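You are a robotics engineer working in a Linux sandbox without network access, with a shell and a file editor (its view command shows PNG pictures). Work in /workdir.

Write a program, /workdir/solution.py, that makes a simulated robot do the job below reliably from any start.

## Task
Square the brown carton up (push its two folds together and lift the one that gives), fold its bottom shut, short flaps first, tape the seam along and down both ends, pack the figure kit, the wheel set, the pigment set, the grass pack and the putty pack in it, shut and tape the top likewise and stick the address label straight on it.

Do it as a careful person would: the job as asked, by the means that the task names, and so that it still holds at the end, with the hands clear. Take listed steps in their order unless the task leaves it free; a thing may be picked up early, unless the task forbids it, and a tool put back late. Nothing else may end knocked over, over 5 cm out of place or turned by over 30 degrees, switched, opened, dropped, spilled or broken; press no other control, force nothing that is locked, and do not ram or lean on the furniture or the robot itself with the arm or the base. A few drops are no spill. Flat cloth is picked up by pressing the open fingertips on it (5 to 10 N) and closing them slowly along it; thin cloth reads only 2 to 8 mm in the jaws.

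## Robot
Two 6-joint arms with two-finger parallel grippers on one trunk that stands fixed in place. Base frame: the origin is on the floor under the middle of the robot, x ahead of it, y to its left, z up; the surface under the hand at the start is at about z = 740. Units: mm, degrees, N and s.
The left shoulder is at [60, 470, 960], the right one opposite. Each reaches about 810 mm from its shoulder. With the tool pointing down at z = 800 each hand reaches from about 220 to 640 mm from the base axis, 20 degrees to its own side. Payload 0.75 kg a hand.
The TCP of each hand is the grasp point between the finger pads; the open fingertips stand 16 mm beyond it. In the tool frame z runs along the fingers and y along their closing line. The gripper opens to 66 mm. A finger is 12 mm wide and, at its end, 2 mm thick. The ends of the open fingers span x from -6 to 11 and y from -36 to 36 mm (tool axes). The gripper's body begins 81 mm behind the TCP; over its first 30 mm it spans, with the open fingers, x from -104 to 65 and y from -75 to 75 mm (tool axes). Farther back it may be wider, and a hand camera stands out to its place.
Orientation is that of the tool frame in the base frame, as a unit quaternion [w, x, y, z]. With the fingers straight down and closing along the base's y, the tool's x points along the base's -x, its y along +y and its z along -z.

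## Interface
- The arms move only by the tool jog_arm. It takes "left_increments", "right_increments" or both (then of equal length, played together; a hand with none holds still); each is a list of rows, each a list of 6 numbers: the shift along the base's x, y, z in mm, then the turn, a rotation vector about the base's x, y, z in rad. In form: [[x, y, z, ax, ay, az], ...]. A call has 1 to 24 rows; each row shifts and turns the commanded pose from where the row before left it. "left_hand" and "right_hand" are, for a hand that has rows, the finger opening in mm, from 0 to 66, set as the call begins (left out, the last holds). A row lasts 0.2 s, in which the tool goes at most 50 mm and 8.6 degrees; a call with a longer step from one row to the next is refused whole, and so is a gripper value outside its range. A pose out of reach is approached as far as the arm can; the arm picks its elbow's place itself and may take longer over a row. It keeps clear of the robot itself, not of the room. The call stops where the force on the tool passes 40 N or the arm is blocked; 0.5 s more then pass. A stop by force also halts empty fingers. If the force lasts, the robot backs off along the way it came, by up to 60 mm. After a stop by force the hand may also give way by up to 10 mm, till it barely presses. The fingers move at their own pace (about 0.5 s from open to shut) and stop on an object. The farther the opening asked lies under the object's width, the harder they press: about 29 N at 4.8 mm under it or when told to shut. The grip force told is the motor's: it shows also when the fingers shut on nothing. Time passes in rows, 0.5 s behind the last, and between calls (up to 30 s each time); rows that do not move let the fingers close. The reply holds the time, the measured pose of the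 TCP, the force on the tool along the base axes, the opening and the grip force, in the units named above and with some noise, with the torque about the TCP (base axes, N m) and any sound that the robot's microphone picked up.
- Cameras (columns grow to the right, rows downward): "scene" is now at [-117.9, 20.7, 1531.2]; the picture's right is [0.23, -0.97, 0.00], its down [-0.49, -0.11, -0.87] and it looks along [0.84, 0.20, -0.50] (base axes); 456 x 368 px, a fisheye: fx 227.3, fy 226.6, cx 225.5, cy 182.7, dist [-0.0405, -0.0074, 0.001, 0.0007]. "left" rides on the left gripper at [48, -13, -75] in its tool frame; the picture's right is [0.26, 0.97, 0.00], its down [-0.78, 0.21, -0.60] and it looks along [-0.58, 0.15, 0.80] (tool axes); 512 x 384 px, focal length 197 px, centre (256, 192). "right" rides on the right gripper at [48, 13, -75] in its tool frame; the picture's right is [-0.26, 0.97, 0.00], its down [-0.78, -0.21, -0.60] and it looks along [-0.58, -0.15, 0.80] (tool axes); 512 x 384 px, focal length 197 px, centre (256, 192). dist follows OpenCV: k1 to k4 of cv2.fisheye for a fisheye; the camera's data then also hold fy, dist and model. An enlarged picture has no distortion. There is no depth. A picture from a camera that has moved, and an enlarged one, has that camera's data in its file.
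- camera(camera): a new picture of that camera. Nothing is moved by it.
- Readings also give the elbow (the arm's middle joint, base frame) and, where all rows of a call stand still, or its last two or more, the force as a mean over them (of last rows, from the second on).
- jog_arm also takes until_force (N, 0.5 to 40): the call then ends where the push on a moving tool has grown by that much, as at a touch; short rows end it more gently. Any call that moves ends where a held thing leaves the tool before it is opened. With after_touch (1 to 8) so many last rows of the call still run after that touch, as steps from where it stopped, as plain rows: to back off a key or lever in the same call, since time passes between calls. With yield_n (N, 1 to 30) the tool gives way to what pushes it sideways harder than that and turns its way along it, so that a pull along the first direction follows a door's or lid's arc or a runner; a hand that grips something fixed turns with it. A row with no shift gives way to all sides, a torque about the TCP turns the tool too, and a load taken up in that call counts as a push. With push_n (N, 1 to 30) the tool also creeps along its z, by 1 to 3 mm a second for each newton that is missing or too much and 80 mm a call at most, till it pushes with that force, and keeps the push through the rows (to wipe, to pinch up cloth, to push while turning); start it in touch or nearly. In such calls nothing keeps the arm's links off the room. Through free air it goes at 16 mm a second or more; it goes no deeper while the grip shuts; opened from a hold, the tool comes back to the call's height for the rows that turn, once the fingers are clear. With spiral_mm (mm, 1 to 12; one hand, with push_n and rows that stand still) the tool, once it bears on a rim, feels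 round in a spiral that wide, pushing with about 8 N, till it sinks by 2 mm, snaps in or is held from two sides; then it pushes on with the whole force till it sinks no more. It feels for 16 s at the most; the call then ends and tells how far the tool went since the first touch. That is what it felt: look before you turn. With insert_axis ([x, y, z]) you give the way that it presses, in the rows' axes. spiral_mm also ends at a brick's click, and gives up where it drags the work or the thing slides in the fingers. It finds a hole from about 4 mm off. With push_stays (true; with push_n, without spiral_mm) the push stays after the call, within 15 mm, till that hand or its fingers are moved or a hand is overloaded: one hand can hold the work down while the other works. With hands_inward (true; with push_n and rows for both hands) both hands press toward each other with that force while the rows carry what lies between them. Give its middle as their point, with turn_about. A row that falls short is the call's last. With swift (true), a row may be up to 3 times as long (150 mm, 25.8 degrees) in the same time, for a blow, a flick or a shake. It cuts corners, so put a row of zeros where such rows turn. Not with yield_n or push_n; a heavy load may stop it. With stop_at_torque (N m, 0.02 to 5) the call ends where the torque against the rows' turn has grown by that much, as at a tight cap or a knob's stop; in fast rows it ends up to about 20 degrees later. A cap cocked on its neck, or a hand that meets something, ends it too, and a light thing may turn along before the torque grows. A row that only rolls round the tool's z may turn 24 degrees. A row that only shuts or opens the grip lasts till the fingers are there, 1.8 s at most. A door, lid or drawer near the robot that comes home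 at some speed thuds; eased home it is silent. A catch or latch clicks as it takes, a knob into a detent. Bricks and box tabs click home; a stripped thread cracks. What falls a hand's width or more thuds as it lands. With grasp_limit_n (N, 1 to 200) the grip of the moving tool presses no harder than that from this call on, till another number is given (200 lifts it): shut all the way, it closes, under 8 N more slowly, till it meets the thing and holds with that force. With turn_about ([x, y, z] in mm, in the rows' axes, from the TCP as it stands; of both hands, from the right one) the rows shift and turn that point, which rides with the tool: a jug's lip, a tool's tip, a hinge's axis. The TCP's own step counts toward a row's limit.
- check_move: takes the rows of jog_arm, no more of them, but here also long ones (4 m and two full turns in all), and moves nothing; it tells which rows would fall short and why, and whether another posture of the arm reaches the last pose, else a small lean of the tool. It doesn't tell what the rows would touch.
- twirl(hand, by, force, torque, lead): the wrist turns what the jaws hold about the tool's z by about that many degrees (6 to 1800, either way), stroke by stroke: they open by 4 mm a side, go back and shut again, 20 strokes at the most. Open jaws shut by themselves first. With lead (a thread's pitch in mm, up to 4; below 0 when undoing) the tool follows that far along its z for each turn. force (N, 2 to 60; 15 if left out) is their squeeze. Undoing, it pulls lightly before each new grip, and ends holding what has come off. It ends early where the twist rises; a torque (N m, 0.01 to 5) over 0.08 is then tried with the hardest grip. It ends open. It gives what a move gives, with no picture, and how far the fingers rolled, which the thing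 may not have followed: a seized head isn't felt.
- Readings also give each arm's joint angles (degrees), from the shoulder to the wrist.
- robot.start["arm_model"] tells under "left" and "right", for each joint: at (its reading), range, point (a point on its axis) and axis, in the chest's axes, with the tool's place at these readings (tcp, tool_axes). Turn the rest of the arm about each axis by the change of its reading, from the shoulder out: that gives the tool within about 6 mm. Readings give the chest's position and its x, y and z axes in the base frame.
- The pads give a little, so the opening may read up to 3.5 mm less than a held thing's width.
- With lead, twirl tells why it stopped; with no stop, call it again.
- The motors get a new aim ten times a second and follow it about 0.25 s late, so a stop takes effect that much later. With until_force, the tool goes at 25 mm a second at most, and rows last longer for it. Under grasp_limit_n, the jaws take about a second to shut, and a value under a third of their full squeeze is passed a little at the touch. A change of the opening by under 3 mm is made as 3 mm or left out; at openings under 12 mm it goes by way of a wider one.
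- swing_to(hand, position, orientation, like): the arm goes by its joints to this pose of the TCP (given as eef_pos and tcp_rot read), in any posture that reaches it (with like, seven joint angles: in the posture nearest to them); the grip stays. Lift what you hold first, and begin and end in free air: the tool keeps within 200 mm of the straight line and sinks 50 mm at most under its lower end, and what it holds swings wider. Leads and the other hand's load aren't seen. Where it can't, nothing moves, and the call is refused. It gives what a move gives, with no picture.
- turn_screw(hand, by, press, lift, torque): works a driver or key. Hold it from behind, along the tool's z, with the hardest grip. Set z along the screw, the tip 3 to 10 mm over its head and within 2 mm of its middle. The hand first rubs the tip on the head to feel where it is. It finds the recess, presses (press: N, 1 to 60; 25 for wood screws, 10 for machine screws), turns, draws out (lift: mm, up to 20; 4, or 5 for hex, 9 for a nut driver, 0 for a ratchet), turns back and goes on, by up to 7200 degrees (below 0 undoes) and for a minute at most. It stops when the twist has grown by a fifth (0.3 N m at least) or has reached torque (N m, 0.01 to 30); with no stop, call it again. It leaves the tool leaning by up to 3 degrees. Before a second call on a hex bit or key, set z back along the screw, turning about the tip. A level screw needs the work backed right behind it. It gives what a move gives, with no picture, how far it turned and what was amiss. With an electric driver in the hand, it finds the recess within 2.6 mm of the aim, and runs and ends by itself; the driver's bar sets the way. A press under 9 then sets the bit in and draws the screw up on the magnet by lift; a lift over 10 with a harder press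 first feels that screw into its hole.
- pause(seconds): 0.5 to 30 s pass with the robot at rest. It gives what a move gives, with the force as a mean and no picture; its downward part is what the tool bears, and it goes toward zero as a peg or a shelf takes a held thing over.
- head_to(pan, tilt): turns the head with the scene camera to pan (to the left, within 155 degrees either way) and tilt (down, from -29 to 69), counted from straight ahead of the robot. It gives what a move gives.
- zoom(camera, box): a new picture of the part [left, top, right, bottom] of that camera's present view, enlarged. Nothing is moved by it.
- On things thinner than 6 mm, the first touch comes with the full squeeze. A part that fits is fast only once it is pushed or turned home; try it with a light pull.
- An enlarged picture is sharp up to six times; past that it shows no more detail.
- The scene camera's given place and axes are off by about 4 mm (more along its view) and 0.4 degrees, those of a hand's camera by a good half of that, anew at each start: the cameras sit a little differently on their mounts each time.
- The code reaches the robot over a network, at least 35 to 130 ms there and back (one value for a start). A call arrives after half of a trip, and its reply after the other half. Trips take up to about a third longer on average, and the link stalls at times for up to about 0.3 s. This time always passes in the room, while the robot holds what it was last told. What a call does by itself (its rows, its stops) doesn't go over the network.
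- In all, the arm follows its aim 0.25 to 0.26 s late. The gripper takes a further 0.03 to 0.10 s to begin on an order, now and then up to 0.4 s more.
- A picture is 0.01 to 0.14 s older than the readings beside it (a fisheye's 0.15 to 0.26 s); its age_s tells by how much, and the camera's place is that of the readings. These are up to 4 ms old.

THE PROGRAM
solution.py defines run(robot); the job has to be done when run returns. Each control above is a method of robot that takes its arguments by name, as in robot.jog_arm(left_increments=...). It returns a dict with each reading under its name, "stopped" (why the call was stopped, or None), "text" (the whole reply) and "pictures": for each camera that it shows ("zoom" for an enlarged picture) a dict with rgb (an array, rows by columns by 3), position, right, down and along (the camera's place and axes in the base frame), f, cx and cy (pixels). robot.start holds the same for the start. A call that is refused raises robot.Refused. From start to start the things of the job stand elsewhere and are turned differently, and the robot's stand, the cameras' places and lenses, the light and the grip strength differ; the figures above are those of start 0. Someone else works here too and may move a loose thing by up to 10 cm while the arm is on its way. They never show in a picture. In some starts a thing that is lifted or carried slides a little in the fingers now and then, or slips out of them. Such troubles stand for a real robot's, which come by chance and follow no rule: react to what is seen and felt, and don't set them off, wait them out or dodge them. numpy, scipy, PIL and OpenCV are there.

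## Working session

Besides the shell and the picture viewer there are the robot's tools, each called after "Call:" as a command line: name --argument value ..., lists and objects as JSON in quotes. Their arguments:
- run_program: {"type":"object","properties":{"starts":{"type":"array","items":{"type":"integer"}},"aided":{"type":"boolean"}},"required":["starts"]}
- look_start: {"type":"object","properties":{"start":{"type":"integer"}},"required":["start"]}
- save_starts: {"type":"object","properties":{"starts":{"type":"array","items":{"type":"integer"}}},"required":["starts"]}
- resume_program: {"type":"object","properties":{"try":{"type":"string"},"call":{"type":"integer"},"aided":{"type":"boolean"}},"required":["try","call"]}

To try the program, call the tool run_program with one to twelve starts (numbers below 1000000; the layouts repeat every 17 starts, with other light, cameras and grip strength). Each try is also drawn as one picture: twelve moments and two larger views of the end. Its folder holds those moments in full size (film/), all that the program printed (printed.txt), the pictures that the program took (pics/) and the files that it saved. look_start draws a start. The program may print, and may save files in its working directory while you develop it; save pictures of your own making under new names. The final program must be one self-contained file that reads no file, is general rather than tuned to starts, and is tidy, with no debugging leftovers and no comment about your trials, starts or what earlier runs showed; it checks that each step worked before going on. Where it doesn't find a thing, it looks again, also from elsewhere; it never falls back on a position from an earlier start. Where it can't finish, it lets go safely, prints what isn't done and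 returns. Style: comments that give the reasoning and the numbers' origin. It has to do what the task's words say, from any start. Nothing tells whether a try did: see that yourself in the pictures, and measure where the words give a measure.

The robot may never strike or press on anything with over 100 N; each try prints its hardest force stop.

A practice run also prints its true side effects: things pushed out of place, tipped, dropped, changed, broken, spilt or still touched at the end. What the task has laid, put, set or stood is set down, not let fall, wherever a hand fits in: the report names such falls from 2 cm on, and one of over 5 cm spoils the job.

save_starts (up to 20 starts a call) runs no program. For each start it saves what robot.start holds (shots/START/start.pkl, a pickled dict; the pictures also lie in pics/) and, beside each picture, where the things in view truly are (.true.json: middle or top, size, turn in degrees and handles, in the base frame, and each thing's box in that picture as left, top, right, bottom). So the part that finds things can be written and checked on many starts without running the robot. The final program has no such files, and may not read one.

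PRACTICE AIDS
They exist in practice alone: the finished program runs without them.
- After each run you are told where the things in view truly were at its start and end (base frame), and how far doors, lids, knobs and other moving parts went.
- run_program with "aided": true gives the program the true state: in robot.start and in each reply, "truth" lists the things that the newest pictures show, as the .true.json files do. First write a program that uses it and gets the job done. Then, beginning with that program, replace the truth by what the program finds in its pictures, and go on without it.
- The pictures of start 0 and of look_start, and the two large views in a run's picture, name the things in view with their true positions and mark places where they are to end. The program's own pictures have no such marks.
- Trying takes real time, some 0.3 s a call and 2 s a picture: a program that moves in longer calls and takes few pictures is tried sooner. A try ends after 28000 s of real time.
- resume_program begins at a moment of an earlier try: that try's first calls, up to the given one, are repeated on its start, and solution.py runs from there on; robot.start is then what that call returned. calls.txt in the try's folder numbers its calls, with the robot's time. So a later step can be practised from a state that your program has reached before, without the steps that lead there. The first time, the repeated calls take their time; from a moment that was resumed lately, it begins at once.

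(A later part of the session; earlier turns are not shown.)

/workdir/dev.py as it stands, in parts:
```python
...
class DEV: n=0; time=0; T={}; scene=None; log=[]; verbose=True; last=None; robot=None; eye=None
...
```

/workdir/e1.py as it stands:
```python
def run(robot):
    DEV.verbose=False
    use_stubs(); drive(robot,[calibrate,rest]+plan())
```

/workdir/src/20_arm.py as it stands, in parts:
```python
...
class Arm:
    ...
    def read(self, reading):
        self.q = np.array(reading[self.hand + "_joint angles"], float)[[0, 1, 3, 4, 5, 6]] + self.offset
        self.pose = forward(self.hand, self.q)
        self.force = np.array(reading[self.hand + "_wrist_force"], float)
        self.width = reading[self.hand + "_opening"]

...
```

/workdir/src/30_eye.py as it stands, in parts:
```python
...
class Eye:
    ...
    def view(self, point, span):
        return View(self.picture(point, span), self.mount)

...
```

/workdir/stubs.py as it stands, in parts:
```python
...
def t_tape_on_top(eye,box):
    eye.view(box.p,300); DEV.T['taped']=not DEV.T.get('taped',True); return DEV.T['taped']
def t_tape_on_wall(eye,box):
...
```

```bash
cd /workdir && cat src/60_carton.py src/65_packing.py
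```

```text
# ---------------------------------------------------------------- making the carton

# The carton's measures between its creases, from the pictures.
LENGTH, WIDTH, DEPTH, FLAP, CARD = 220.0, 150.0, 91.0, 75.0, 3.5
END, SIDE = LENGTH / 2 + CARD, WIDTH / 2 + CARD         # from the middle to the outer faces
# Lying, the carton is a sleeve. Its frame is on the table under the front wall's middle, y along that wall.
# Standing, its frame is level with the upper long creases, y along the seam.
RIM_ON_FLAPS, RIM_ON_BOTTOM = TABLE + DEPTH + FLAP + 1, TABLE + DEPTH + 2.5
# Here both arms reach all round the carton, clear of the robot's plate, the label feeder and the tape gun.
WORK = (335, 25)
SHUT, OPEN = dict.fromkeys(HANDS, 0), dict.fromkeys(HANDS, 66)


def pressing(sleeve, rise, force):
    """Shut fingertips on both ends of the flat carton, as upright as the reach allows: slanted ones slip."""
    stage = {}
    for hand, spot in (("left", (-20, 90, 8)), ("right", (0, -200, 12))):
        point = sleeve @ spot + rise * Z
        out = unit((point - shoulder(hand)) * (1, 1, 0))
        tilt = np.degrees(np.arcsin(np.clip((np.hypot(*(point - shoulder(hand))[:2]) - 585) / 216, 0, 1)))
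        stage[hand] = place(point, axes(out * sind(tilt) - Z * cosd(tilt), x=-out), TIP + 5 * X, -force * Z)
    return stage


def drag_flat(body, eye, sleeve, goal):
    body.swing(**pressing(sleeve, 110, 0), grip=SHUT)
    body.follow([pressing(sleeve, 25, 0)], free=True)
    confirm(find_sleeve(eye, sleeve)[0], sleeve, "carton")
    body.follow([pressing(sleeve, 0, 0), pressing(sleeve, 0, 10)], speed=6)
    body.follow([pressing(sleeve.toward(goal, t), 0, 10) for t in np.linspace(0, 1, 9)[1:]], speed=10, spin=3)
    body.follow([pressing(goal, 0, 0), pressing(goal, 15, 0)], speed=8)


def backstop(sleeve, back=0, rise=0, lean=22, force=0):
    """The left fingertips, shut and standing on the table against the left fold."""
    point = (0, LENGTH / 2 + 10 * cosd(lean) + back, rise)
    R = rx(-lean) @ rz(90) @ DOWN
    return (sleeve @ place(point, R, TIP - 5 * X)).pushing(sleeve.R @ (0, -force, -2 * (rise == 0)))


NOTCH_FINGER = TIP - 33 * Y         # the outer one of the open right fingers


def in_notch(sleeve, angle, radius=WIDTH, inward=0, down=0):
    """That fingertip at the right fold, which goes round the front wall's right crease as the carton opens."""
    point = (0, -LENGTH / 2 - radius * cosd(angle), CARD + 1 + radius * sind(angle))
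    return (sleeve @ place(point, rx(18) @ DOWN, NOTCH_FINGER)).pushing(sleeve.R @ (0, inward, -down))


def raise_sleeve(body, eye, sleeve, angle):
    """Pushes the two folds together and lifts the right one till the end walls stand; gives the carton's frame then.

    A fingertip jams if it is slid over the table, so the left one is set down and the carton is pushed up to it.
    """
    left, right = (body.arm[hand] for hand in HANDS)
    beside = in_notch(sleeve, angle) + sleeve.R @ (0, -10, 0)
    body.swing(backstop(sleeve, 5, 160), beside + 160 * Z, grip={"left": 0, "right": 66})
    body.move(backstop(sleeve, 5, 15), beside + 15 * Z, free=True)
    confirm(find_sleeve(eye, sleeve)[0], sleeve, "carton")
    body.move(backstop(sleeve, 5), beside, speed=4)
    sleeve = sleeve + sleeve.R @ (0, 5 + left.held_back()[1], 0)
    body.move(right=in_notch(sleeve, angle), speed=4)
    body.move(backstop(sleeve, force=11), in_notch(sleeve, angle, inward=12))
    DBG('squeezed', sleeve, left, right)
    for last in (30, 84):
        stages = [{"left": backstop(sleeve, lean=np.interp(a, (50, 84), (22, 33)), force=force),
                   "right": in_notch(sleeve, a, inward=force, down=max(a - 30, 0) / 9)}
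                  for a in range(6, last + 1, 6) if a > angle for force in [np.interp(a, (14, 30, 84), (12, 8, 3))]]
        if stages and body.lag() < 9:
            body.follow(stages, speed=last / 12)
        DBG(last, sleeve, left, right)
        angle = max(angle, last)
    if body.lag() >= 9:
        body.move(**{hand: arm.goal.pushing(0 * Z) + (0, -15 * MIRROR[hand], 25) for hand, arm in body.arm.items()},
                  speed=6)
        raise Trouble("a fingertip has lost its fold")
    return sleeve


def DBG(tag, sleeve, left, right):
    P('  ', tag, 'L', sleeve.inv() @ (left.pose @ TIP), left.held_back()[:3], left.force, 'R', sleeve.inv() @ (right.pose @ NOTCH_FINGER), right.held_back()[:3], right.force)
    quick(DEV.eye.body, tag)


def overbend(body, sleeve, start):
    """The creases spring back by about 50 degrees, less after a while held; their stop is at 135.

    The fingertip lies deep in the fold, so the walls stand 3 degrees beyond the angle it is sent to.
    """
    body.move(right=[in_notch(sleeve, a, down=np.interp(a, (105, 125), (12, 4))) for a in np.linspace(start, 131, 9)],
              speed=5)
    DBG(131, sleeve, *body.arm.values())
    body.wait(30)
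    body.move(right=[in_notch(sleeve, a, down=2) for a in np.linspace(131, 86.5, 8)], speed=6)
    DBG(86.5, sleeve, *body.arm.values())
    body.move(right=[in_notch(sleeve, 86.5), in_notch(sleeve, 86.5, WIDTH + 25)], speed=3)


def square_up(body, eye):
    sleeve, angle = find_sleeve(eye)
    spot = flat_pose(*WORK, TABLE)      # there nothing is in the way of the fingers at the folds
    if angle > 86.5:
        return True
    if angle < 10 and not agree(sleeve, spot, 10, 4):
        drag_flat(body, eye, sleeve, spot)
    elif angle > 70:
        body.swing(right=in_notch(sleeve, angle - 3, WIDTH + 60), grip={"right": 66})
        body.move(right=in_notch(sleeve, angle - 3, WIDTH + 10), free=True)
        body.move(right=[in_notch(sleeve, angle - 3), in_notch(sleeve, angle - 3, down=12)], speed=4)
        overbend(body, sleeve, angle - 3)
    else:
        sleeve = raise_sleeve(body, eye, sleeve, angle)
        # Pressed down on its standing wall, the carton stays put without the left hand.
        body.move(backstop(sleeve, lean=33, force=1), in_notch(sleeve, 85, inward=2, down=15), speed=4)
        body.move([backstop(sleeve, 8, 15, 33), backstop(sleeve, 40, 60, 33), backstop(sleeve, 150, 180)], speed=12)
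        overbend(body, sleeve, 85)
    body.leave()


def clamp(middle, back=0, force=0, roll=0, rise=12):
    """Both hands level against the end walls, rolled about the line between them.

    Fingertips hold by friction only within about 12 degrees of square on; that much lifts the wrists off the table.
    The left hand is open and the right one shut: three points all touch, four wouldn't.
    """
    stage = {}
    for hand, m in MIRROR.items():
        tilt = rise * cosd(roll)
        R = ry(roll) @ rx(m * (90 - tilt)) @ rz(-90 * m) @ DOWN
        stage[hand] = (middle @ place((0, -m * (END + back + 5 * abs(sind(tilt))), 0), R)).pushing(m * force * middle.R[:, 1])
    return stage


def roll_over(body, start, roll_from, roll_to, end, check):
    """Takes the carton between the hands, lifts it, rolls it about its length and sets it down on the work spot."""
    force, aloft = 8, flat_pose(*WORK, TABLE + 165)     # its corners sweep a radius of 144 mm
    body.swing(**clamp(start + 170 * Z, 45, roll=roll_from), grip={"left": 66, "right": 0})
    body.follow([clamp(start + 30 * Z, 35, roll=roll_from), clamp(start, 12, roll=roll_from)], free=True)
    check()
    body.follow([clamp(start, 0, f, roll_from) for f in (0, force)], speed=4)
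    DBG2('clamped', start, body)
    body.follow([clamp(start + 20 * Z, 0, force, roll_from), clamp(aloft, 0, force, roll_from)], speed=10)
    DBG2('lifted', aloft, body)
    body.follow([clamp(aloft, 0, force, r) for r in np.linspace(roll_from, roll_to, 19)], speed=15, spin=5)
    DBG2('rolled', aloft, body)
    body.follow([clamp(end + 10 * Z, 0, force, roll_to), clamp(end, 0, force, roll_to)], speed=8)
    DBG2('down', end, body)
    body.follow([clamp(end, 0, 0, roll_to), clamp(end + 5 * Z, 20, 0, roll_to)], speed=6)
    body.follow([clamp(end + 170 * Z, 50, 0, roll_to)], speed=25)
    body.rest()


def DBG2(tag, frame, body):
    P('  ', tag, *[x for h, a in body.arm.items() for x in (h[0], frame.inv() @ (a.pose @ TIP), a.held_back(), a.force.round())])
    allq(body)


def stand_up(body, eye):
    """Onto its top flaps, so that the bottom is up. Held 10 mm above its middle, the hands clear the table."""
    sleeve, _ = find_sleeve(eye)
    roll_over(body, sleeve + (SIDE + 10) * Z, -90, 0, flat_pose(*WORK, TABLE + FLAP + DEPTH / 2) + 10 * X,
              lambda: confirm(find_sleeve(eye, sleeve)[0], sleeve, "carton"))
    return True


def on_flap(box, crease, angle, radius, R, back=0, force=0):
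    """Fingertips `radius` up the outside of the flap at this crease, which is bent in by `angle`, or `back` off it.

    Of a flap that leans out they can't get at the outside; there they push its edge with their flank.
    """
    inward = -unit(crease * (1, 1, 0))
    along = lambda a: inward * sind(a) + Z * cosd(a)
    into = along(max(angle, 0) + 90)
    corner = 5 * abs(R[:, 0] @ into) + 1.5 * abs(R[:, 1] @ into)
    point = crease + FLAP * along(angle) - (FLAP - radius) * along(max(angle, 0)) - (CARD + corner + back) * into
    return (box @ place(point, R)).pushing(box.R @ into * force)


def on_short_flaps(box, angle, radius=62, back=0, force=0):
    """Open fingers on both short flaps, whose creases lie 4 mm under the long ones. One tip would skew the carton.

    Leaning out by 33 degrees or more, the hand's plate stays beyond the ends of the long flaps.
    """
    lean = np.interp(radius, (30, 62), (33, 45))
    return {hand: on_flap(box, vec(0, -m * LENGTH / 2, -4), angle, radius, rx(m * lean) @ rz(90 * m) @ DOWN, back, force)
            for hand, m in MIRROR.items()}


def fold_short(body, eye, rim):
    """Folds both short flaps in and on to their stop at 135 degrees, from where they spring back to about level."""
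    box, short, _ = find_box(eye, rim)
    if min(short) > 78:         # under that, the long flaps would jam on their edges
        return True
    start = min(*short, 70)
    body.swing(**on_short_flaps(box + 90 * Z, start, back=25), grip=OPEN)
    body.follow([on_short_flaps(box, start, back=15)], free=True)
    confirm(find_box(eye, rim, box)[0], box, "carton")
    body.follow([on_short_flaps(box, a, force=min((a - start) / 4, 4)) for a in np.linspace(start, 75, 8)], speed=6)
    DBG3(75, box, body)
    deep = [on_short_flaps(box, a, 30, force=8) for a in (85, 95, 105, 115, 125, 132)]
    body.follow([on_short_flaps(box, 80, 30, force=4)] + deep, speed=4)
    DBG3(134, box, body)
    body.wait(25)
    body.follow([on_short_flaps(box, a, 30) for a in (120, 105, 90, 75, 60)], speed=5)
    body.leave()


def DBG3(tag, frame, body):
    P('  ', tag, *[x for h, a in body.arm.items() for x in (h[0], frame.inv() @ (a.pose @ TIP), a.held_back()[:3], a.force.round())])
    allq(body)


def on_long_flaps(box, angle, back=0, force=0):
    """Shut fingertips on the middle of both long flaps, the left hand's on the far one.

    These slants keep the hands 20 mm or more off the carton, the robot's plate and each other, and within reach.
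    """
    return {"left": on_flap(box, WIDTH / 2 * X, angle, 60, rx(-40) @ ry(10) @ rz(90) @ DOWN, back, force),
            "right": on_flap(box, -WIDTH / 2 * X, angle, 60, rx(25) @ ry(-26) @ rz(60) @ DOWN, back, force)}


def fold_long(body, eye, rim):
    """Shuts both long flaps and holds them a while. They spring back to about 53 degrees, till they are taped."""
    box, _, long = find_box(eye, rim)
    if min(long) > 45:
        return True
    start = min(*long, 30)
    body.swing(**on_long_flaps(box + 90 * Z, start, 15), grip=SHUT)
    body.follow([on_long_flaps(box, start, 12)], free=True)
    confirm(find_box(eye, rim, box)[0], box, "carton")
    body.follow([on_long_flaps(box, a, force=min((a - start) / 5, 6)) for a in np.linspace(start, 45, 10)], speed=6)
    DBG3(45, box, body)
    body.follow([on_long_flaps(box, a, force=7) for a in (60, 75, 90)], speed=5)
    DBG3(90, box, body)
    body.wait(25)
    body.follow([on_long_flaps(box, a) for a in (75, 60, 45)] + [on_long_flaps(box, 45, 15)], speed=8)
    body.leave()


def inside_long_flaps(box, angle, radius=52, back=0, force=0):
    """Shut fingertips on the inside of both long flaps, which lean out by `angle`; the left hand's on the near one."""
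    stage = {}
    for hand, side, R in (("left", -1, rx(-35) @ rz(30) @ DOWN), ("right", 1, rx(35) @ rz(-90) @ DOWN)):
        along, into = (vec(side * sind(a), 0, cosd(a)) for a in (angle, angle + 90))
        corner = 5 * abs(R[:, 0] @ into) + 1.5 * abs(R[:, 1] @ into)
        point = side * WIDTH / 2 * X + radius * along - (corner + back) * into
        stage[hand] = (box @ place(point, R)).pushing(box.R @ into * force)
    return stage


def splay(body, eye):
    """Bends both long flaps out, at once so that the carton doesn't tip, to let the hand's rear camera past."""
    box, _, long = find_box(eye, RIM_ON_BOTTOM)
    if max(long) < -36:
        return True
    body.swing(**inside_long_flaps(box + 90 * Z, 0, back=15), grip=SHUT)
    confirm(find_box(eye, RIM_ON_BOTTOM, box)[0], box, "carton")
    body.follow([inside_long_flaps(box, 0, back=15)], speed=20, free=True)
    body.follow([inside_long_flaps(box, a, force=min(a / 7, 4)) for a in (0, 10, 20, 30, 45, 60, 70, 80)], speed=6)
    DBG3(-80, box, body)
    body.wait(5)
    body.follow([inside_long_flaps(box, a) for a in (70, 55, 40, 25)], speed=8)
    body.leave()


def at_corners(box, side, back=0, force=0):
    """Open fingers astride two opposite upright edges: the left hand's is the far (side 1) or near one of its end."""
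    stage = {}
    for hand, m in MIRROR.items():
        corner, out = -m * vec(side * SIDE, END, 0), -m * unit((side, 1, 0))
        tool = place(corner + (back - 31) * out - 27 * Z, axes(-Z - 0.27 * out, x=out))
        stage[hand] = (box @ tool).pushing(-force * box.R @ unit(corner))
    return stage


def slide(body, eye, box, goal, side):
    """Pushes and turns the standing carton over the table. Held by two corners, it needs no friction."""
    body.swing(**at_corners(box + 110 * Z, side, 20), grip=OPEN)
    body.follow([at_corners(box + 55 * Z, side, 18)], free=True)
    confirm(find_box(eye, box.p[2], box)[0], box, "carton")
    body.follow([at_corners(box + 10 * Z, side, 18), at_corners(box, side, 14)], speed=20, free=True)
    body.follow([at_corners(box, side, 0, f) for f in (0, 3)], speed=5)
    body.follow([at_corners(box.toward(goal, t), side, 0, 3) for t in np.linspace(0, 1, 19)[1:]], speed=15, spin=5)
    DBG3('slid', goal, body)
    body.follow([at_corners(goal, side), at_corners(goal, side, 14)], speed=7)
    body.leave()


def turn_across(body, eye, rim):
    """The first quarter of a half turn; the hands can't go round farther in one."""
    box = find_box(eye, rim)[0]
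    if abs(yaw_of(box)) > 70:
        return True
    slide(body, eye, box, flat_pose(*WORK, rim, 90), 1)


def turn_along(body, eye, rim):
    box = find_box(eye, rim, flat_pose(*WORK, rim, -60))[0]
    if agree(box, flat_pose(*WORK, rim), 20, 8):
        return True
    slide(body, eye, box, flat_pose(*WORK, rim), -1)


def turn_over(body, eye):
    """Onto its taped bottom, held by the middle of its walls."""
    box = find_box(eye, RIM_ON_FLAPS)[0]
    roll_over(body, box - (DEPTH / 2 + 4) * Z, 0, -180, flat_pose(*WORK, TABLE + CARD + DEPTH / 2 + 4),
              lambda: confirm(find_box(eye, RIM_ON_FLAPS, box)[0], box, "carton"))
    return True
# ---------------------------------------------------------------- packing

# Each pack lies across the carton, 16 mm beyond its middle: place along the seam, height of its bed, and the roll.
# The hand's plate is 150 mm wide, so it only gets a pack to an end by rolling; that pack then sinks flat by 1 cm.
# The gaps of 12 mm or more are for the fingers. The putty rides on the grass, out of the short flaps' sweep.
BERTHS = {"figure kit": (-83, 7.5, -28), "wheel set": (84, 7.5, 28), "pigment set": (-23, 5.5, 0),
          "grass pack": (28, 5.5, 0), "putty pack": (19, 29.5, 0)}


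def in_berth(box, name):
    """The tool's pose at the release."""
    (along, bed, roll), (_, width, height) = BERTHS[name], PACKS[name]
    edge = vec(0, -np.sign(roll) * width / 2, -height)
    pack = place(vec(16, along, TABLE + bed + height - RIM_ON_BOTTOM) + edge, rx(roll), edge)
    return box @ pack @ pack_grip(name, 0, PACKING_PITCH, 0)


def pack_next(body, eye):
    box = find_box(eye, RIM_ON_BOTTOM)[0]
    inside = find_packed(eye, box)
    left_over = [name for name in PACKS if name not in inside]
    if not left_over:
        return True
    name, packs, label = left_over[0], find_packs(eye, left_over), find_label(eye)
    hand, grip = choose_grip(name, packs, label, ["left"], [PACKING_PITCH])
    if hand is None:
        return set_aside(body, eye, name, packs, label)
    pick_pack(body, eye, name, packs, hand, grip)
    arm, tool = body.arm[hand], in_berth(box, name)
    inward = -0.25 * BERTHS[name][0] * box.R[:, 1]
    high = RIM_ON_BOTTOM + FLAP + 60
    above = tool + inward + (high - tool.p[2]) * Z
    body.move(left=eased(hand, arm.goal + (high - arm.goal.p[2]) * Z), speed=25)
    body.swing(left=above)
    check_hold(body, hand, name)
    confirm(find_box(eye, RIM_ON_BOTTOM, box)[0], box, "carton")
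    body.move(left=tool + inward + 55 * Z, speed=20, free=True)
    body.move(left=[tool + 10 * Z, tool], speed=6)
    DBGP(body, hand, name, tool @ pack_grip(name, 0, PACKING_PITCH, 0).inv())
    body.grip(hand, min(66, PACKS[name][1] + 7), grasp_limit_n=200)
    body.move(left=[tool - 25 * tool.R[:, 2], tool + inward + 55 * Z], speed=8)
    body.move(left=above, speed=25)
    body.rest([hand])
```

```bash
cd /workdir && cat src/70_tape.py src/80_label.py; cat G M; cat mk.py; cat env.py vw.py
```

```text
# ---------------------------------------------------------------- taping

# The gun's frame is in its middle: x from the handle to the roller, z along the roller's axle.
HANDLE, ROLLER, GUN_FOOT, GUN_MIDDLE = vec(-95, -17, 0), vec(142, -52, 0), vec(150, -52, -27), vec(35, 0, 0)
ROLLER_RADIUS, GUN_WEIGHT = 11, 3.5
GUN_READY = Pose((370, -370, 1090), rx(15) @ ry(26) @ DOWN)       # the gun then hangs clear of everything


def on_handle(gun):
    return Pose(gun @ HANDLE + 8 * Z, axes(-Z, y=gun.R[:, 1]))


def check_gun(body):
    if not 16 < body.arm["right"].width < 30:       # the handle is 23 mm thick
        raise Trouble("the tape gun isn't in the fingers")


def take_gun(body, eye):
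    """The gun lies on its side. Lifted by the handle, it swings down between the pads till it hangs nearly straight.

    Gives the place where it lay.
    """
    arm = body.arm["right"]
    gun = find_gun(eye)
    tool = on_handle(gun)
    body.swing(right=tool + 150 * Z, grip={"right": 50})
    body.move(right=tool + 40 * Z, free=True)
    confirm(find_gun(eye, gun), gun, "tape gun")
    body.move(right=tool, speed=10)
    body.grip("right", 0, rows=5, grasp_limit_n=200)
    check_gun(body)
    arm.load = GUN_WEIGHT * Z, vec(-55, 17, 118)
    body.move(right=[tool + gun.R @ way for way in ((20, 0, 112), (80, 0, 212), (100, 30, 312))], speed=15)
    body.move(right=GUN_READY, spin=4, free=True)
    return gun


def put_gun_back(body, eye, gun):
    """Stands the gun on its roller's end where that lay, and lowers the handle on an arc about it."""
    arm, tool = body.arm["right"], on_handle(gun)
    body.move(right=tool + gun.R @ (140, 0, 292), speed=20, spin=4, free=True)
    foot = find_held_gun(body, eye) @ GUN_FOOT
    radius, hang = np.hypot(foot[0], foot[2]), heading((-foot[0], foot[2]))

    def leaning(angle, rise=-1):
        return place(gun @ (GUN_FOOT + 11 * X) + rise * Z, tool.R, vec(-radius * cosd(angle), foot[1], radius * sind(angle)))

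    body.move(right=leaning(hang, 15), speed=15, free=True)
    body.move(right=leaning(hang, 2), speed=5)
    arm.unload()
    body.move(right=[leaning(a) for a in np.linspace(hang, 9, 9)], speed=10)
    release(body, "right", 50, 120 * Z)
    body.rest()


def rolling(box, held, y, z, lean, push=(0, 0), aside=0):
    """The tool's pose that puts the roller's axle across the seam at y, z; the handle leans ahead, to the right."""
    R = rx(lean) @ ry(aside) @ axes(X, x=-Z)
    return (box @ place((0, y, z), R, ROLLER) @ held.inv()).pushing(box.R @ (0, *push))


def holding_down(box, rise, force=0):
    """The left fingers on both long flaps near their left end, one each side of the seam."""
    return (box @ place((0, 90, CARD + rise), rx(-45) @ rz(90) @ DOWN)).pushing(-force * Z)


def backing(box, z, back=0, force=0):
    """The left fingers against the left wall, at the height where the gun presses on the right one."""
    return (box @ place((0, END + 3.5 + back, z), rx(-50) @ rz(90) @ DOWN)).pushing(-force * box.R[:, 1])


def DBG4(tag, box, body, size=0):
    G = true_gun(body); a = body.arm['right']
    P('  ', tag, 'roller', box.inv() @ (G @ ROLLER), 'lean %.0f' % heading((box.R.T @ G.R[:, 0])[[2, 1]] * (-1, 1)), 'e', a.held_back(), a.force.round(), 'L', body.arm['left'].held_back()[:3])
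    if size: look(body, box @ (0, -60, 0), size)


def lay_strip(body, eye, rim, hold):
    """Tapes from just left of the middle along the seam to the right, and on down that wall."""
    arm = body.arm["right"]
    check_gun(body)
    box = find_box(eye, rim)[0]
    held = find_held_gun(body, eye)
    arm.contact, arm.load = held @ ROLLER, (GUN_WEIGHT * Z, held @ GUN_MIDDLE)
    if hold:
        body.swing(left=holding_down(box, 100) + 60 * Y, grip={"left": 56})
        body.move(left=holding_down(box, 60), free=True)
        confirm(find_box(eye, rim, box)[0], box, "carton")
        body.move(left=[holding_down(box, 40), holding_down(box, 6, 8), holding_down(box, 0, 15)], speed=5)
        DBG3('held', box, body)
    top = 1 + ROLLER_RADIUS
    body.move(right=[rolling(box, held, -190, 75, 25, aside=-10), rolling(box, held, -100, 75, 35, aside=-5),
                     rolling(box, held, 20, top + 20, 38)], speed=20, spin=4, free=True)
    check_gun(body)
    held = find_held_gun(body, eye)
    confirm(find_box(eye, rim, box)[0], box, "carton")
    body.move(right=[rolling(box, held, 20, top, 38, (0, -f)) for f in (3, 10)], speed=5)
    DBG4('down', box, body)
    body.move(right=rolling(box, held, -105, top, 38, (-1, -10)), speed=5)
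    DBG4('end', box, body)
    if hold:
        body.move(left=[holding_down(box, 0), holding_down(box, 25) + 45 * Y], speed=8)
    else:
        body.swing(left=backing(box, 50, 45), grip={"left": 66})
    body.move(left=backing(box, -30, 12), free=True, grip={"left": 66})
    body.move(left=backing(box, -30), speed=4)
    wall = -END - ROLLER_RADIUS
    body.move(right=[rolling(box, held, -110, top + 9, 42), rolling(box, held, wall - 12, top + 6, 55),
                     rolling(box, held, wall - 14, -12, 64)], speed=6, spin=3, free=True)
    check_gun(body)
    held = find_held_gun(body, eye)
    body.move(right=rolling(box, held, wall - 3, -12, 66), speed=4)
    DBG4('touch', box, body)
    # Pressed on the wall, the handle twists by 7.5 degrees between the pads, till its tail bears on a finger.
    twisted = held @ place(HANDLE, rz(-7.5), HANDLE)
    body.follow([{"left": backing(box, z, 0, 6), "right": rolling(box, twisted, wall, z, 60, (6, 0))}
                 for z in (-30, -60)], speed=4, spin=2)
    DBG4('wall', box, body)
    # Tipped up, the gun bears on its blade, some 35 mm above the roller, and that cuts the tape.
    body.follow([{"left": backing(box, z, 0, 7), "right": rolling(box, twisted, wall - off, -60, lean, (7, 0))}
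                 for lean, off, z in ((50, 0, -55), (43, 0, -40), (38, 5, -30), (34, 9, -27))], speed=5, spin=2)
    DBG4('cut', box, body)
    body.move(left=backing(box, -30, 15), speed=10,
              right=[rolling(box, held, wall - 25, -45, 38), rolling(box, held, wall - 70, -5, 32)])
    body.leave(["left"])
    body.move(right=GUN_READY, speed=20, spin=4, free=True)


def wall_taped(body, eye, box):
    body.swing(right=place(box @ (0, -END - 130, 20), rx(60) @ rz(90) @ DOWN), grip={"right": 66})
    taped = tape_on_wall(eye, box)
    body.rest(["right"])
    return taped


def tape_right_half(body, eye, rim):
    box, _, long = find_box(eye, rim)
    if tape_on_top(eye, box) and wall_taped(body, eye, box):
        return True
    gun = take_gun(body, eye)
    lay_strip(body, eye, rim, hold=min(long) < 80)
    put_gun_back(body, eye, gun)
# ---------------------------------------------------------------- the label

LABEL_LENGTH, LABEL_WIDTH, LABEL_HEIGHT = 114, 76, TABLE + 75
LABEL_BITE = vec(13 - LABEL_LENGTH / 2, 0, 0)       # its near end overhangs the feeder by 24 mm
LABEL_SPOT = flat_pose(WORK[0] - 10, 205, RIM_ON_BOTTOM)


def on_right_wall(box, back=0):
    return box @ place((0, -END - 3.5 - back, -50), rx(50) @ rz(-90) @ DOWN)


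def make_room(body, eye):
    """The hand has to come at the label low and from the work spot, so the carton is pushed to the left."""
    box = find_box(eye, RIM_ON_BOTTOM)[0]
    if box.p[1] > LABEL_SPOT.p[1] - 20:
        return True
    body.swing(right=on_right_wall(box, 50) + 100 * Z, grip={"right": 66})
    body.move(right=on_right_wall(box, 12), free=True)
    body.move(right=on_right_wall(box), speed=5)
    body.move(right=[on_right_wall(box.toward(LABEL_SPOT, t)) for t in np.linspace(0, 1, 6)[1:]], speed=12)
    body.move(right=on_right_wall(LABEL_SPOT, 40) + 20 * Z, speed=15)
    body.leave(["right"])


def pinching(label, skew):
    """One finger over the label's near end and one under it; the hand's rear camera is on the right."""
    return label @ place(LABEL_BITE, rz(skew) @ ry(-68) @ rz(-90) @ DOWN)


def lab(body, tag, frame):
    look(body, frame.p, 90); t = DEV.T['address label']; a = body.arm['right']
    P('  ', tag, frame.inv() @ t['centre'], round(wrap(t['yaw'] + 90 - yaw_of(frame), 180), 1), t['tilt'], t['foot_top_z'], a.width, a.held_back()[:3])


def take_label(body, eye):
    """Draws the label off its feeder. Gives the frame of its pinched end in the tool's frame."""
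    label = find_label(eye)
    skew = next((s for s in range(0, 41, 4) if at_ease("right", pinching(label, s) + 25 * Z)), None)
    if skew is None:
        raise Trouble("the label lies out of reach")
    tool, back = pinching(label, skew), label.R @ rz(skew) @ -X
    body.swing(right=tool + 70 * back + 90 * Z, grip={"right": 24})
    body.move(right=tool + 35 * back + 5 * Z, free=True)
    body.move(right=tool, speed=6)
    body.grip("right", 0, rows=5, grasp_limit_n=200)
    lab(body, 'shut', label)
    body.move(right=[tool + 4 * back + 15 * Z, tool + 16 * back + 35 * Z, tool + 36 * back + 65 * Z], speed=4)
    body.move(right=tool + 90 * back + 135 * Z, speed=12)
    return Pose(TIP, axes(Y, x=tool.R.T @ label.R[:, 0]))


def laying(spot, held, rise):
    """The pinched end slopes by 28 degrees, so that the finger under it stays off the carton."""
    return spot @ Pose(LABEL_BITE + rise * Z, ry(28)) @ held.inv()


def on_label(spot, along, rise=0, force=0):
    return (spot @ place((along, 0, rise), ry(20) @ DOWN)).pushing(-force * Z)


def stick_label(body, eye):
    """As the leaflet shows it: on one flap, along the seam, in the middle of its length."""
    box = find_box(eye, RIM_ON_BOTTOM, LABEL_SPOT)[0]
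    spot = box @ flat_pose(-36, 0, 2, 90)
    held = take_label(body, eye)
    body.swing(right=eased("right", laying(spot, held, 115) - 40 * Y))
    body.move(right=laying(spot, held, 85), speed=15, free=True)
    confirm(find_box(eye, RIM_ON_BOTTOM, box)[0], box, "carton")
    held = find_held_label(body, eye, held)
    lab(body, 'hang', spot)
    body.move(right=laying(spot, held, 10), speed=5)
    lab(body, 'laid', spot)
    body.swing(left=on_label(spot, 30, 90), grip={"left": 44})
    body.move(left=on_label(spot, 30, 20), free=True)
    body.move(left=[on_label(spot, 30), on_label(spot, 30, force=8)], speed=5)
    body.grip("right", 10)
    body.move(right=laying(spot, held, 10) - 25 * spot.R[:, 0], speed=4)
    body.move(right=laying(spot, held, 35) - 60 * spot.R[:, 0], speed=10)
    body.leave(["right"])
    for along in (46, 23, 0, -23, -46):
        body.move(left=[body.arm["left"].goal.pushing(0 * Z) + 14 * Z, on_label(spot, along, 14), on_label(spot, along),
                        on_label(spot, along, force=9)], speed=7)
    body.leave(["left"])
    lab(body, 'stuck', find_box(eye, RIM_ON_BOTTOM, box)[0] @ flat_pose(-36, 0, 2, 90))
    return True
#!/bin/bash
# G run [pattern]: logs of a run (all starts), flap angles near zero left out
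for d in /workdir/runs/$1_start*; do echo "== ${d##*/}"; grep -E "${2:-.}" $d/log.txt | sed -E 's/ [bflr][Bt]=-?0\.[0-9]//g; s/np\.float64//g; s/  +/ /g; s/\[ /[/g' | tail -${N:-60} | cut -c1-${W:-220}; done
#!/bin/bash
# M run cols w [tag-pattern] : mosaic of the last N pictures of a run whose call stack matches
python3 - "$@" <<'P'
import sys,glob,pickle,re,os
sys.path.insert(0,'/workdir'); from mos import mos
a=sys.argv[1:]; pat=a[3] if len(a)>3 else 'look'
f=[f[:-3]+'png' for f in sorted(glob.glob(f'/workdir/runs/{a[0]}*/p*.pkl')) if re.search(pat,' '.join(pickle.load(open(f,'rb')).get('tag',[])))]
mos(f[-int(os.environ.get('N',12)):],'/workdir/v/a.png',int(a[1]),int(a[2]))
P
#!/usr/bin/env python3
"""mk.py exp.py [run ckname]: build solution.py from src + dev harness + experiment, with an embedded checkpoint"""
import sys,base64,glob,pickle,zlib
src='\n\n'.join(open(f).read() for f in sorted(glob.glob('src/*.py')))+'\n'+open('dev.py').read()+open('stubs.py').read()
st='STATE=None\n'
if len(sys.argv)>2:
    f=glob.glob(f'runs/{sys.argv[2]}*/ck_{sys.argv[3]}.pkl')[0]
    b=open(f,'rb').read(); print(f,'call',pickle.loads(b)['n'])
    st=f'import base64,zlib\nSTATE=pickle.loads(zlib.decompress(base64.b64decode({base64.b64encode(zlib.compress(b))!r})))\n'
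open('solution.py','w').write(src+st+open(sys.argv[1]).read())
compile(open('solution.py').read(),'solution.py','exec')
import os,tempfile,traceback
if os.environ.get('DRY'):
    g={'__name__':'dry'}; exec(compile(open('solution.py').read(),'solution.py','exec'),g)
    os.chdir(tempfile.mkdtemp())
    try:
        f=g['Fake'](g['_unplain'](g['STATE']['b']) if g['STATE'] else None); g['run'](f); print('dry ok',f.worst,round(f.t))
    except Exception as e: print('DRY FAIL',repr(e)[:300],[f.lineno-(src+st).count('\n') for f in traceback.extract_tb(e.__traceback__) if f.name=='run'])
import glob
for f in sorted(glob.glob('/workdir/src/*.py')): exec(compile(open(f).read(),f,'exec'))
STATE=None
exec(open('/workdir/dev.py').read())
exec(open('/workdir/stubs.py').read())
import pickle,glob,cv2,numpy as np
exec(open('/workdir/env.py').read())
def load(run,n):
    d=glob.glob(f'/workdir/runs/{run}*')[0]
    k=pickle.load(open(f'{d}/p{n:04d}.pkl','rb')); k['pic']['rgb']=cv2.imread(f'{d}/p{n:04d}.png')[...,::-1]
    for a in('position','right','down','along'): k['pic'][a]=np.array(k['pic'][a],float)
    return k
def ray(p,u,v): return unit(p['along']+(u-p['cx'])/p['f']*p['right']+(v-p['cy'])/p['f']*p['down'])
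def atz(p,u,v,z): r=ray(p,u,v); return p['position']+r*(z-p['position'][2])/r[2]
def ortho(p,c,z,half=(170,90),s=4,yaw=0):
    """top view at height z; picture right = frame x, up = frame y"""
    u,v=np.meshgrid(np.arange(-half[0],half[0],1/s),-np.arange(-half[1],half[1],1/s))
    Pw=np.stack([u,v,0*u],-1)@rz(yaw).T+A(c[0],c[1],z)
    m=_project(p,Pw).astype(np.float32)
    im=cv2.remap(np.ascontiguousarray(p['rgb']),m[...,0],m[...,1],cv2.INTER_CUBIC)
    for k in range(-400,400,20):
        x=int((k+half[0])*s); y=int((half[1]-k)*s)
        if 0<=x<im.shape[1]: cv2.line(im,(x,0),(x,8),(0,255,255),1); cv2.putText(im,str(k),(x-10,20),0,.35,(0,255,255))
        if 0<=y<im.shape[0]: cv2.line(im,(0,y),(8,y),(0,255,255),1); cv2.putText(im,str(k),(10,y+4),0,.35,(0,255,255))
    return im
def save(im,n='a'): cv2.imwrite(f'/workdir/v/{n}.png',np.ascontiguousarray(im[...,::-1]))
```

```bash
cd /workdir && python3 mk.py e1.py
```

```text
(no output)
```

Call:
run_program --starts '[0,3]' --aided true

```text
start 0: the program ran to its end; ended at 1427 s after 754 calls; force stops 0; side effects: none; picture: runs/083_start0/film.png
truly, at the start (base frame, mm): brown carton middle [365.0, -65.0, 742.0], turned -90.0 degrees; figure kit middle [318.0, 117.0, 753.0], turned 177.0 degrees; brown carton inside top [325.0, -65.0, 818.0], turned -90.0 degrees; wheel set middle [320.0, 228.0, 755.0], turned 90.0 degrees; pigment set middle [486.0, 243.0, 757.0], turned -48.0 degrees; grass pack middle [476.0, 85.0, 752.0], turned -24.0 degrees; putty pack middle [620.0, 138.0, 754.0], turned 61.0 degrees; address label middle [580.0, -10.0, 815.0], turned -90.0 degrees; brown carton back bottom flap middle [281.0, -215.0, 751.0], turned to 0.0 degrees (shut 90.0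, open 0.0); brown carton back wall middle [365.0, -215.0, 751.0], turned to 178.0 degrees (shut 90.0, open 0.0); brown carton front bottom flap middle [281.0, -65.0, 742.0], turned to 0.0 degrees (shut 90.0, open 0.0); brown carton left bottom flap middle [285.0, -30.0, 748.0], turned to 0.0 degrees (shut 90.0, open 0.0); brown carton left wall middle [365.0, -30.0, 748.0], turned to 2.0 degrees (shut 90.0, open 0.0); brown carton back top flap middle [449.0, -215.0, 751.0], turned to 0.0 degrees (shut 90.0, open 0.0); brown carton front top flap middle [449.0, -65.0, 742.0], turned to 0.0 degrees (shut 90.0, open 0.0); brown carton left top flap middle [445.0, -30.0, 748.0], turned to 0.0 degrees (shut 90.0, open 0.0)
truly, at the end (base frame, mm): brown carton middle [421.0, 203.0, 787.0], turned -92.0 degrees; figure kit middle [331.0, 289.0, 760.0], turned -1.0 degrees; brown carton inside top [345.0, 205.0, 748.0], turned -92.0 degrees; wheel set middle [325.0, 118.0, 762.0], turned -1.0 degrees; pigment set middle [333.0, 232.0, 763.0], turned 179.0 degrees; grass pack middle [328.0, 177.0, 758.0], turned 177.0 degrees; putty pack middle [331.0, 192.0, 782.0], turned -1.0 degrees; address label middle [303.0, 203.0, 835.0], turned -2.0 degrees; brown carton left top flap middle [347.0, 279.0, 829.0], turned to 89.9 degrees (shut 90.0, open 0.0); brown carton back top flap middle [306.0, 206.0, 833.0], turned to 90.2 degrees (shut 90.0, open 0.0); brown carton left wall middle [348.0, 317.0, 787.0], turned to 89.8 degrees (shut 90.0, open 0.0); brown carton front top flap middle [383.0, 204.0, 833.0], turned to 90.1 degrees (shut 90.0, open 0.0); brown carton back wall middle [268.0, 207.0, 787.0], turned to 90.2 degrees (shut 90.0, open 0.0); brown carton right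 top flap middle [342.0, 131.0, 829.0], turned to 89.9 degrees (shut 90.0, open 0.0); brown carton left bottom flap middle [347.0, 279.0, 745.0], turned to 89.7 degrees (shut 90.0, open 0.0); red tape gun middle [378.0, -432.0, 769.0], turned -15.0 degrees
truly, parts that move: brown carton back bottom flap turns from 90 (shut) to 0 (open) degrees: 0 at the start, 0 to 90.3 on the way, 90 at the end; brown carton back wall turns from 90 (shut) to 0 (open) degrees: 178 at the start, 47.6 to 178 on the way, 90.2 at the end; brown carton front bottom flap turns from 90 (shut) to 0 (open) degrees: 0 at the start, 0 to 90.3 on the way, 90 at the end; brown carton left bottom flap turns from 90 (shut) to 0 (open) degrees: 0 at the start, 0 to 137.4 on the way, 89.7 at the end; brown carton left wall turns from 90 (shut) to 0 (open) degrees: 2 at the start, 2 to 132.4 on the way, 89.8 at the end; brown carton back top flap turns from 90 (shut) to 0 (open) degrees: 0 at the start, -76 to 90.3 on the way, 90.2 at the end; brown carton front top flap turns from 90 (shut) to 0 (open) degrees: 0 at the start, -74.3 to 90.3 on the way, 90.1 at the end; brown carton left top flap turns from 90 (shut) to 0 (open) degrees: 0 at the start, 0 to 136.4 on the way, 89.9 at the end

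start 3: the program ran to its end; ended at 1322 s after 719 calls; force stops 0; side effects: none; picture: runs/083_start3/film.png
truly, at the start (base frame, mm): brown carton middle [318.0, -208.0, 742.0], turned -73.0 degrees; figure kit middle [243.0, -14.0, 753.0], turned -87.0 degrees; brown carton inside top [280.0, -219.0, 818.0], turned -73.0 degrees; wheel set middle [332.0, 34.0, 755.0], turned -87.0 degrees; pigment set middle [432.0, 53.0, 757.0], turned -138.0 degrees; grass pack middle [325.0, 122.0, 752.0], turned -43.0 degrees; putty pack middle [542.0, 16.0, 754.0], turned -139.0 degrees; address label middle [568.0, -120.0, 815.0], turned -108.0 degrees; brown carton back top flap middle [441.0, -327.0, 751.0], turned to 0.0 degrees (shut 90.0, open 0.0); brown carton back wall middle [361.0, -351.0, 751.0], turned to 178.0 degrees (shut 90.0, open 0.0); brown carton left top flap middle [384.0, -151.0, 748.0], turned to 0.0 degrees (shut 90.0, open 0.0); brown carton left wall middle [308.0, -174.0, 748.0], turned to 2.0 degrees (shut 90.0, open 0.0); brown carton back bottom flap middle [280.0, -375.0, 751.0], turned to 0.0 degrees (shut 90.0, open 0.0); carton leaflet middle [656.0, -482.0, 873.0], turned -90.0 degrees; brown carton front top flap middle [398.0, -184.0, 742.0], turned to 0.0 degrees (shut 90.0, open 0.0); red tape gun middle [347.0, -544.0, 769.0], turned -10.0 degrees
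truly, at the end (base frame, mm): brown carton middle [427.0, 204.0, 787.0], turned -91.0 degrees; figure kit middle [342.0, 289.0, 760.0], turned 179.0 degrees; brown carton inside top [351.0, 205.0, 748.0], turned -91.0 degrees; wheel set middle [330.0, 118.0, 762.0], turned 177.0 degrees; pigment set middle [338.0, 233.0, 763.0], turned 179.0 degrees; grass pack middle [336.0, 179.0, 758.0], turned 179.0 degrees; putty pack middle [335.0, 191.0, 783.0], turned -1.0 degrees; address label middle [314.0, 201.0, 835.0], turned -1.0 degrees; brown carton left top flap middle [352.0, 279.0, 829.0], turned to 89.9 degrees (shut 90.0, open 0.0); brown carton back top flap middle [312.0, 206.0, 833.0], turned to 90.2 degrees (shut 90.0, open 0.0); brown carton left wall middle [352.0, 317.0, 787.0], turned to 89.9 degrees (shut 90.0, open 0.0); brown carton front top flap middle [389.0, 204.0, 833.0], turned to 90.2 degrees (shut 90.0, open 0.0); brown carton back wall middle [274.0, 206.0, 787.0], turned to 90.1 degrees (shut 90.0, open 0.0); brown carton right top flap middle [349.0, 131.0, 829.0], turned to 89.9 degrees (shut 90.0, open 0.0); brown carton back bottom flap middle [312.0, 206.0, 742.0], turned to 90.0 degrees (shut 90.0, open 0.0); red tape gun middle [354.0, -546.0, 769.0], turned -16.0 degrees
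truly, parts that move: brown carton back top flap turns from 90 (shut) to 0 (open) degrees: 0 at the start, -73.1 to 90.3 on the way, 90.2 at the end; brown carton back wall turns from 90 (shut) to 0 (open) degrees: 178 at the start, 47 to 178 on the way, 90.1 at the end; brown carton left top flap turns from 90 (shut) to 0 (open) degrees: 0 at the start, 0 to 136.4 on the way, 89.9 at the end; brown carton left wall turns from 90 (shut) to 0 (open) degrees: 2 at the start, 2 to 133 on the way, 89.9 at the end; brown carton back bottom flap turns from 90 (shut) to 0 (open) degrees: 0 at the start, 0 to 90.3 on the way, 90 at the end; brown carton front top flap turns from 90 (shut) to 0 (open) degrees: 0 at the start, -73.9 to 90.3 on the way, 90.2 at the end; brown carton left bottom flap turns from 90 (shut) to 0 (open) degrees: 0 at the start, 0 to 136.7 on the way, 89.7 at the end; brown carton front bottom flap turns from 90 (shut) to 0 (open) degrees: 0 at the start, 0 to 90.3 on the way, 90 at the end
```

```bash
cd /workdir && N=200 W=160 ./G 083 'CK|TROUBLE|>>' | head -150
```

```text
== 083_start0
34 CK calibrate t=34
35 CK rest t=39
63 TROUBLE clear_packs the wheel set has been moved ['set_aside:597', 'pick_pack:569', 'confirm:129']
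63 CK trouble63 t=76
148 CK s00_clear_packs t=199
187 CK s01_square_up t=306
204 CK s02_stand_up t=339
220 CK s03_fold_short t=393
235 CK s04_fold_long t=442
260 >> heard: rip
261 >> heard: rip, rip, rip, rip
271 >> heard: rip
272 >> heard: snap
293 CK s05_tape_right_half t=555
308 CK s06_turn_across t=579
322 CK s07_turn_along t=602
341 >> heard: rip
342 >> heard: rip, rip, rip, rip
352 >> heard: rip
353 >> heard: snap
374 CK s08_tape_right_half t=706
394 CK s09_turn_over t=746
408 CK s10_splay t=775
535 CK s11_pack_next t=951
550 CK s12_fold_short t=1005
565 CK s13_fold_long t=1056
590 >> heard: rip
591 >> heard: rip, rip, rip, rip
601 >> heard: rip, snap, rip
602 >> heard: snap
623 CK s14_tape_right_half t=1169
638 CK s15_turn_across t=1193
653 CK s16_turn_along t=1220
672 >> heard: rip
673 >> heard: rip, rip, rip, rip
683 >> heard: rip, snap, rip
684 >> heard: snap
705 CK s17_tape_right_half t=1324
716 CK s18_make_room t=1345
754 CK s19_stick_label t=1426
== 083_start3
34 CK calibrate t=32
35 CK rest t=37
134 CK s00_clear_packs t=179
185 CK s01_square_up t=305
202 CK s02_stand_up t=337
218 CK s03_fold_short t=390
233 CK s04_fold_long t=438
258 >> heard: rip
259 >> heard: rip, rip, rip, rip
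269 >> heard: rip
270 >> heard: snap
291 CK s05_tape_right_half t=549
306 CK s06_turn_across t=572
320 CK s07_turn_along t=595
330 >> stopped in row 6 (right hand): the held thing left the tool; the commanded pose is now the measured one
330 TROUBLE tape_right_half an arm was stopped (stopped in row 6 (right hand): the held thing left the tool; the commanded pose is now the measured one) ['take_
330 CK trouble330 t=605
341 CK s08_tape_right_half t=624
361 CK s09_turn_over t=664
375 CK s10_splay t=691
502 CK s11_pack_next t=862
517 CK s12_fold_short t=915
532 CK s13_fold_long t=966
557 >> heard: rip
558 >> heard: rip, rip, rip, rip
568 >> heard: rip, snap, rip
569 >> heard: snap
590 CK s14_tape_right_half t=1075
605 CK s15_turn_across t=1098
619 CK s16_turn_along t=1120
638 >> heard: rip
639 >> heard: rip, rip, rip, rip
649 >> heard: rip, snap, rip
650 >> heard: snap
671 CK s17_tape_right_half t=1222
682 CK s18_make_room t=1243
719 CK s19_stick_label t=1322
```

View /workdir/runs/083_start0/film.png

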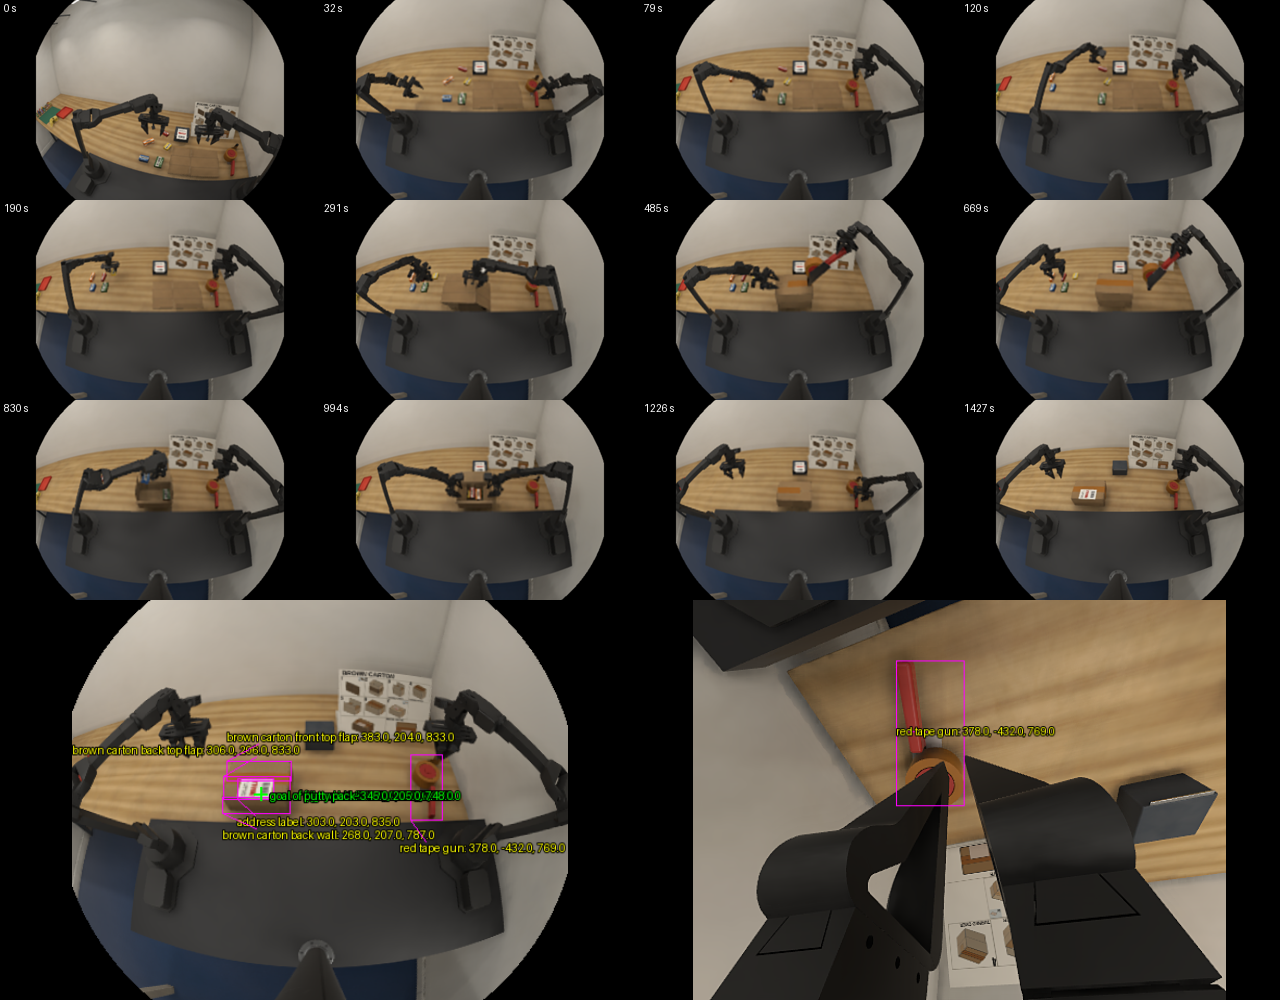

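```bash
cd /workdir && python3 - <<'E'
s=open('stubs.py').read()
s=s.replace("""    eye.view(box.p,300); DEV.T['taped']=not DEV.T.get('taped',True); return DEV.T['taped']""","""    eye.view(box.p,300); r=DEV.T.get('taped',False); DEV.T['taped']=False; return r""")
s+="""
_lay=lay_strip
def lay_strip(*a,**k):
    _lay(*a,**k); DEV.T['taped']=True
"""
open('stubs.py','w').write(s)
E
python3 mk.py e1.py; sed -n '/^32[0-9] /,/^341 /p' runs/083_start3/log.txt | cut -c1-200
```

```text
320 CK s07_turn_along t=595
321 box [339.3  25.7] -2.0 90 [89.9, 89.9] [90.2, 90.2]
323 gun lies [348.0, -542.0, 769.0] -12.0 0
329 r grip 0 -> 21.6
330    >> stopped in row 6 (right hand): the held thing left the tool; the commanded pose is now the measured one
330 TROUBLE tape_right_half an arm was stopped (stopped in row 6 (right hand): the held thing left the tool; the commanded pose is now the measured one) ['take_gun:1017', 'move:1284', 'move:342']
330 CK trouble330 t=605
331 l grip 66 -> 66.0
332 r grip 12.0 -> 12.0
336 box [339.3  25.7] -2.0 90 [89.9, 89.9] [90.2, 90.2]
340 T  C[416, 23, 861] yaw88 tilt90 In[339, 25, 901] bB=90 bw=90 fB=90 lB=90 lt=0 lw=90 rB=90 rw=90
341 CK s08_tape_right_half t=624
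```

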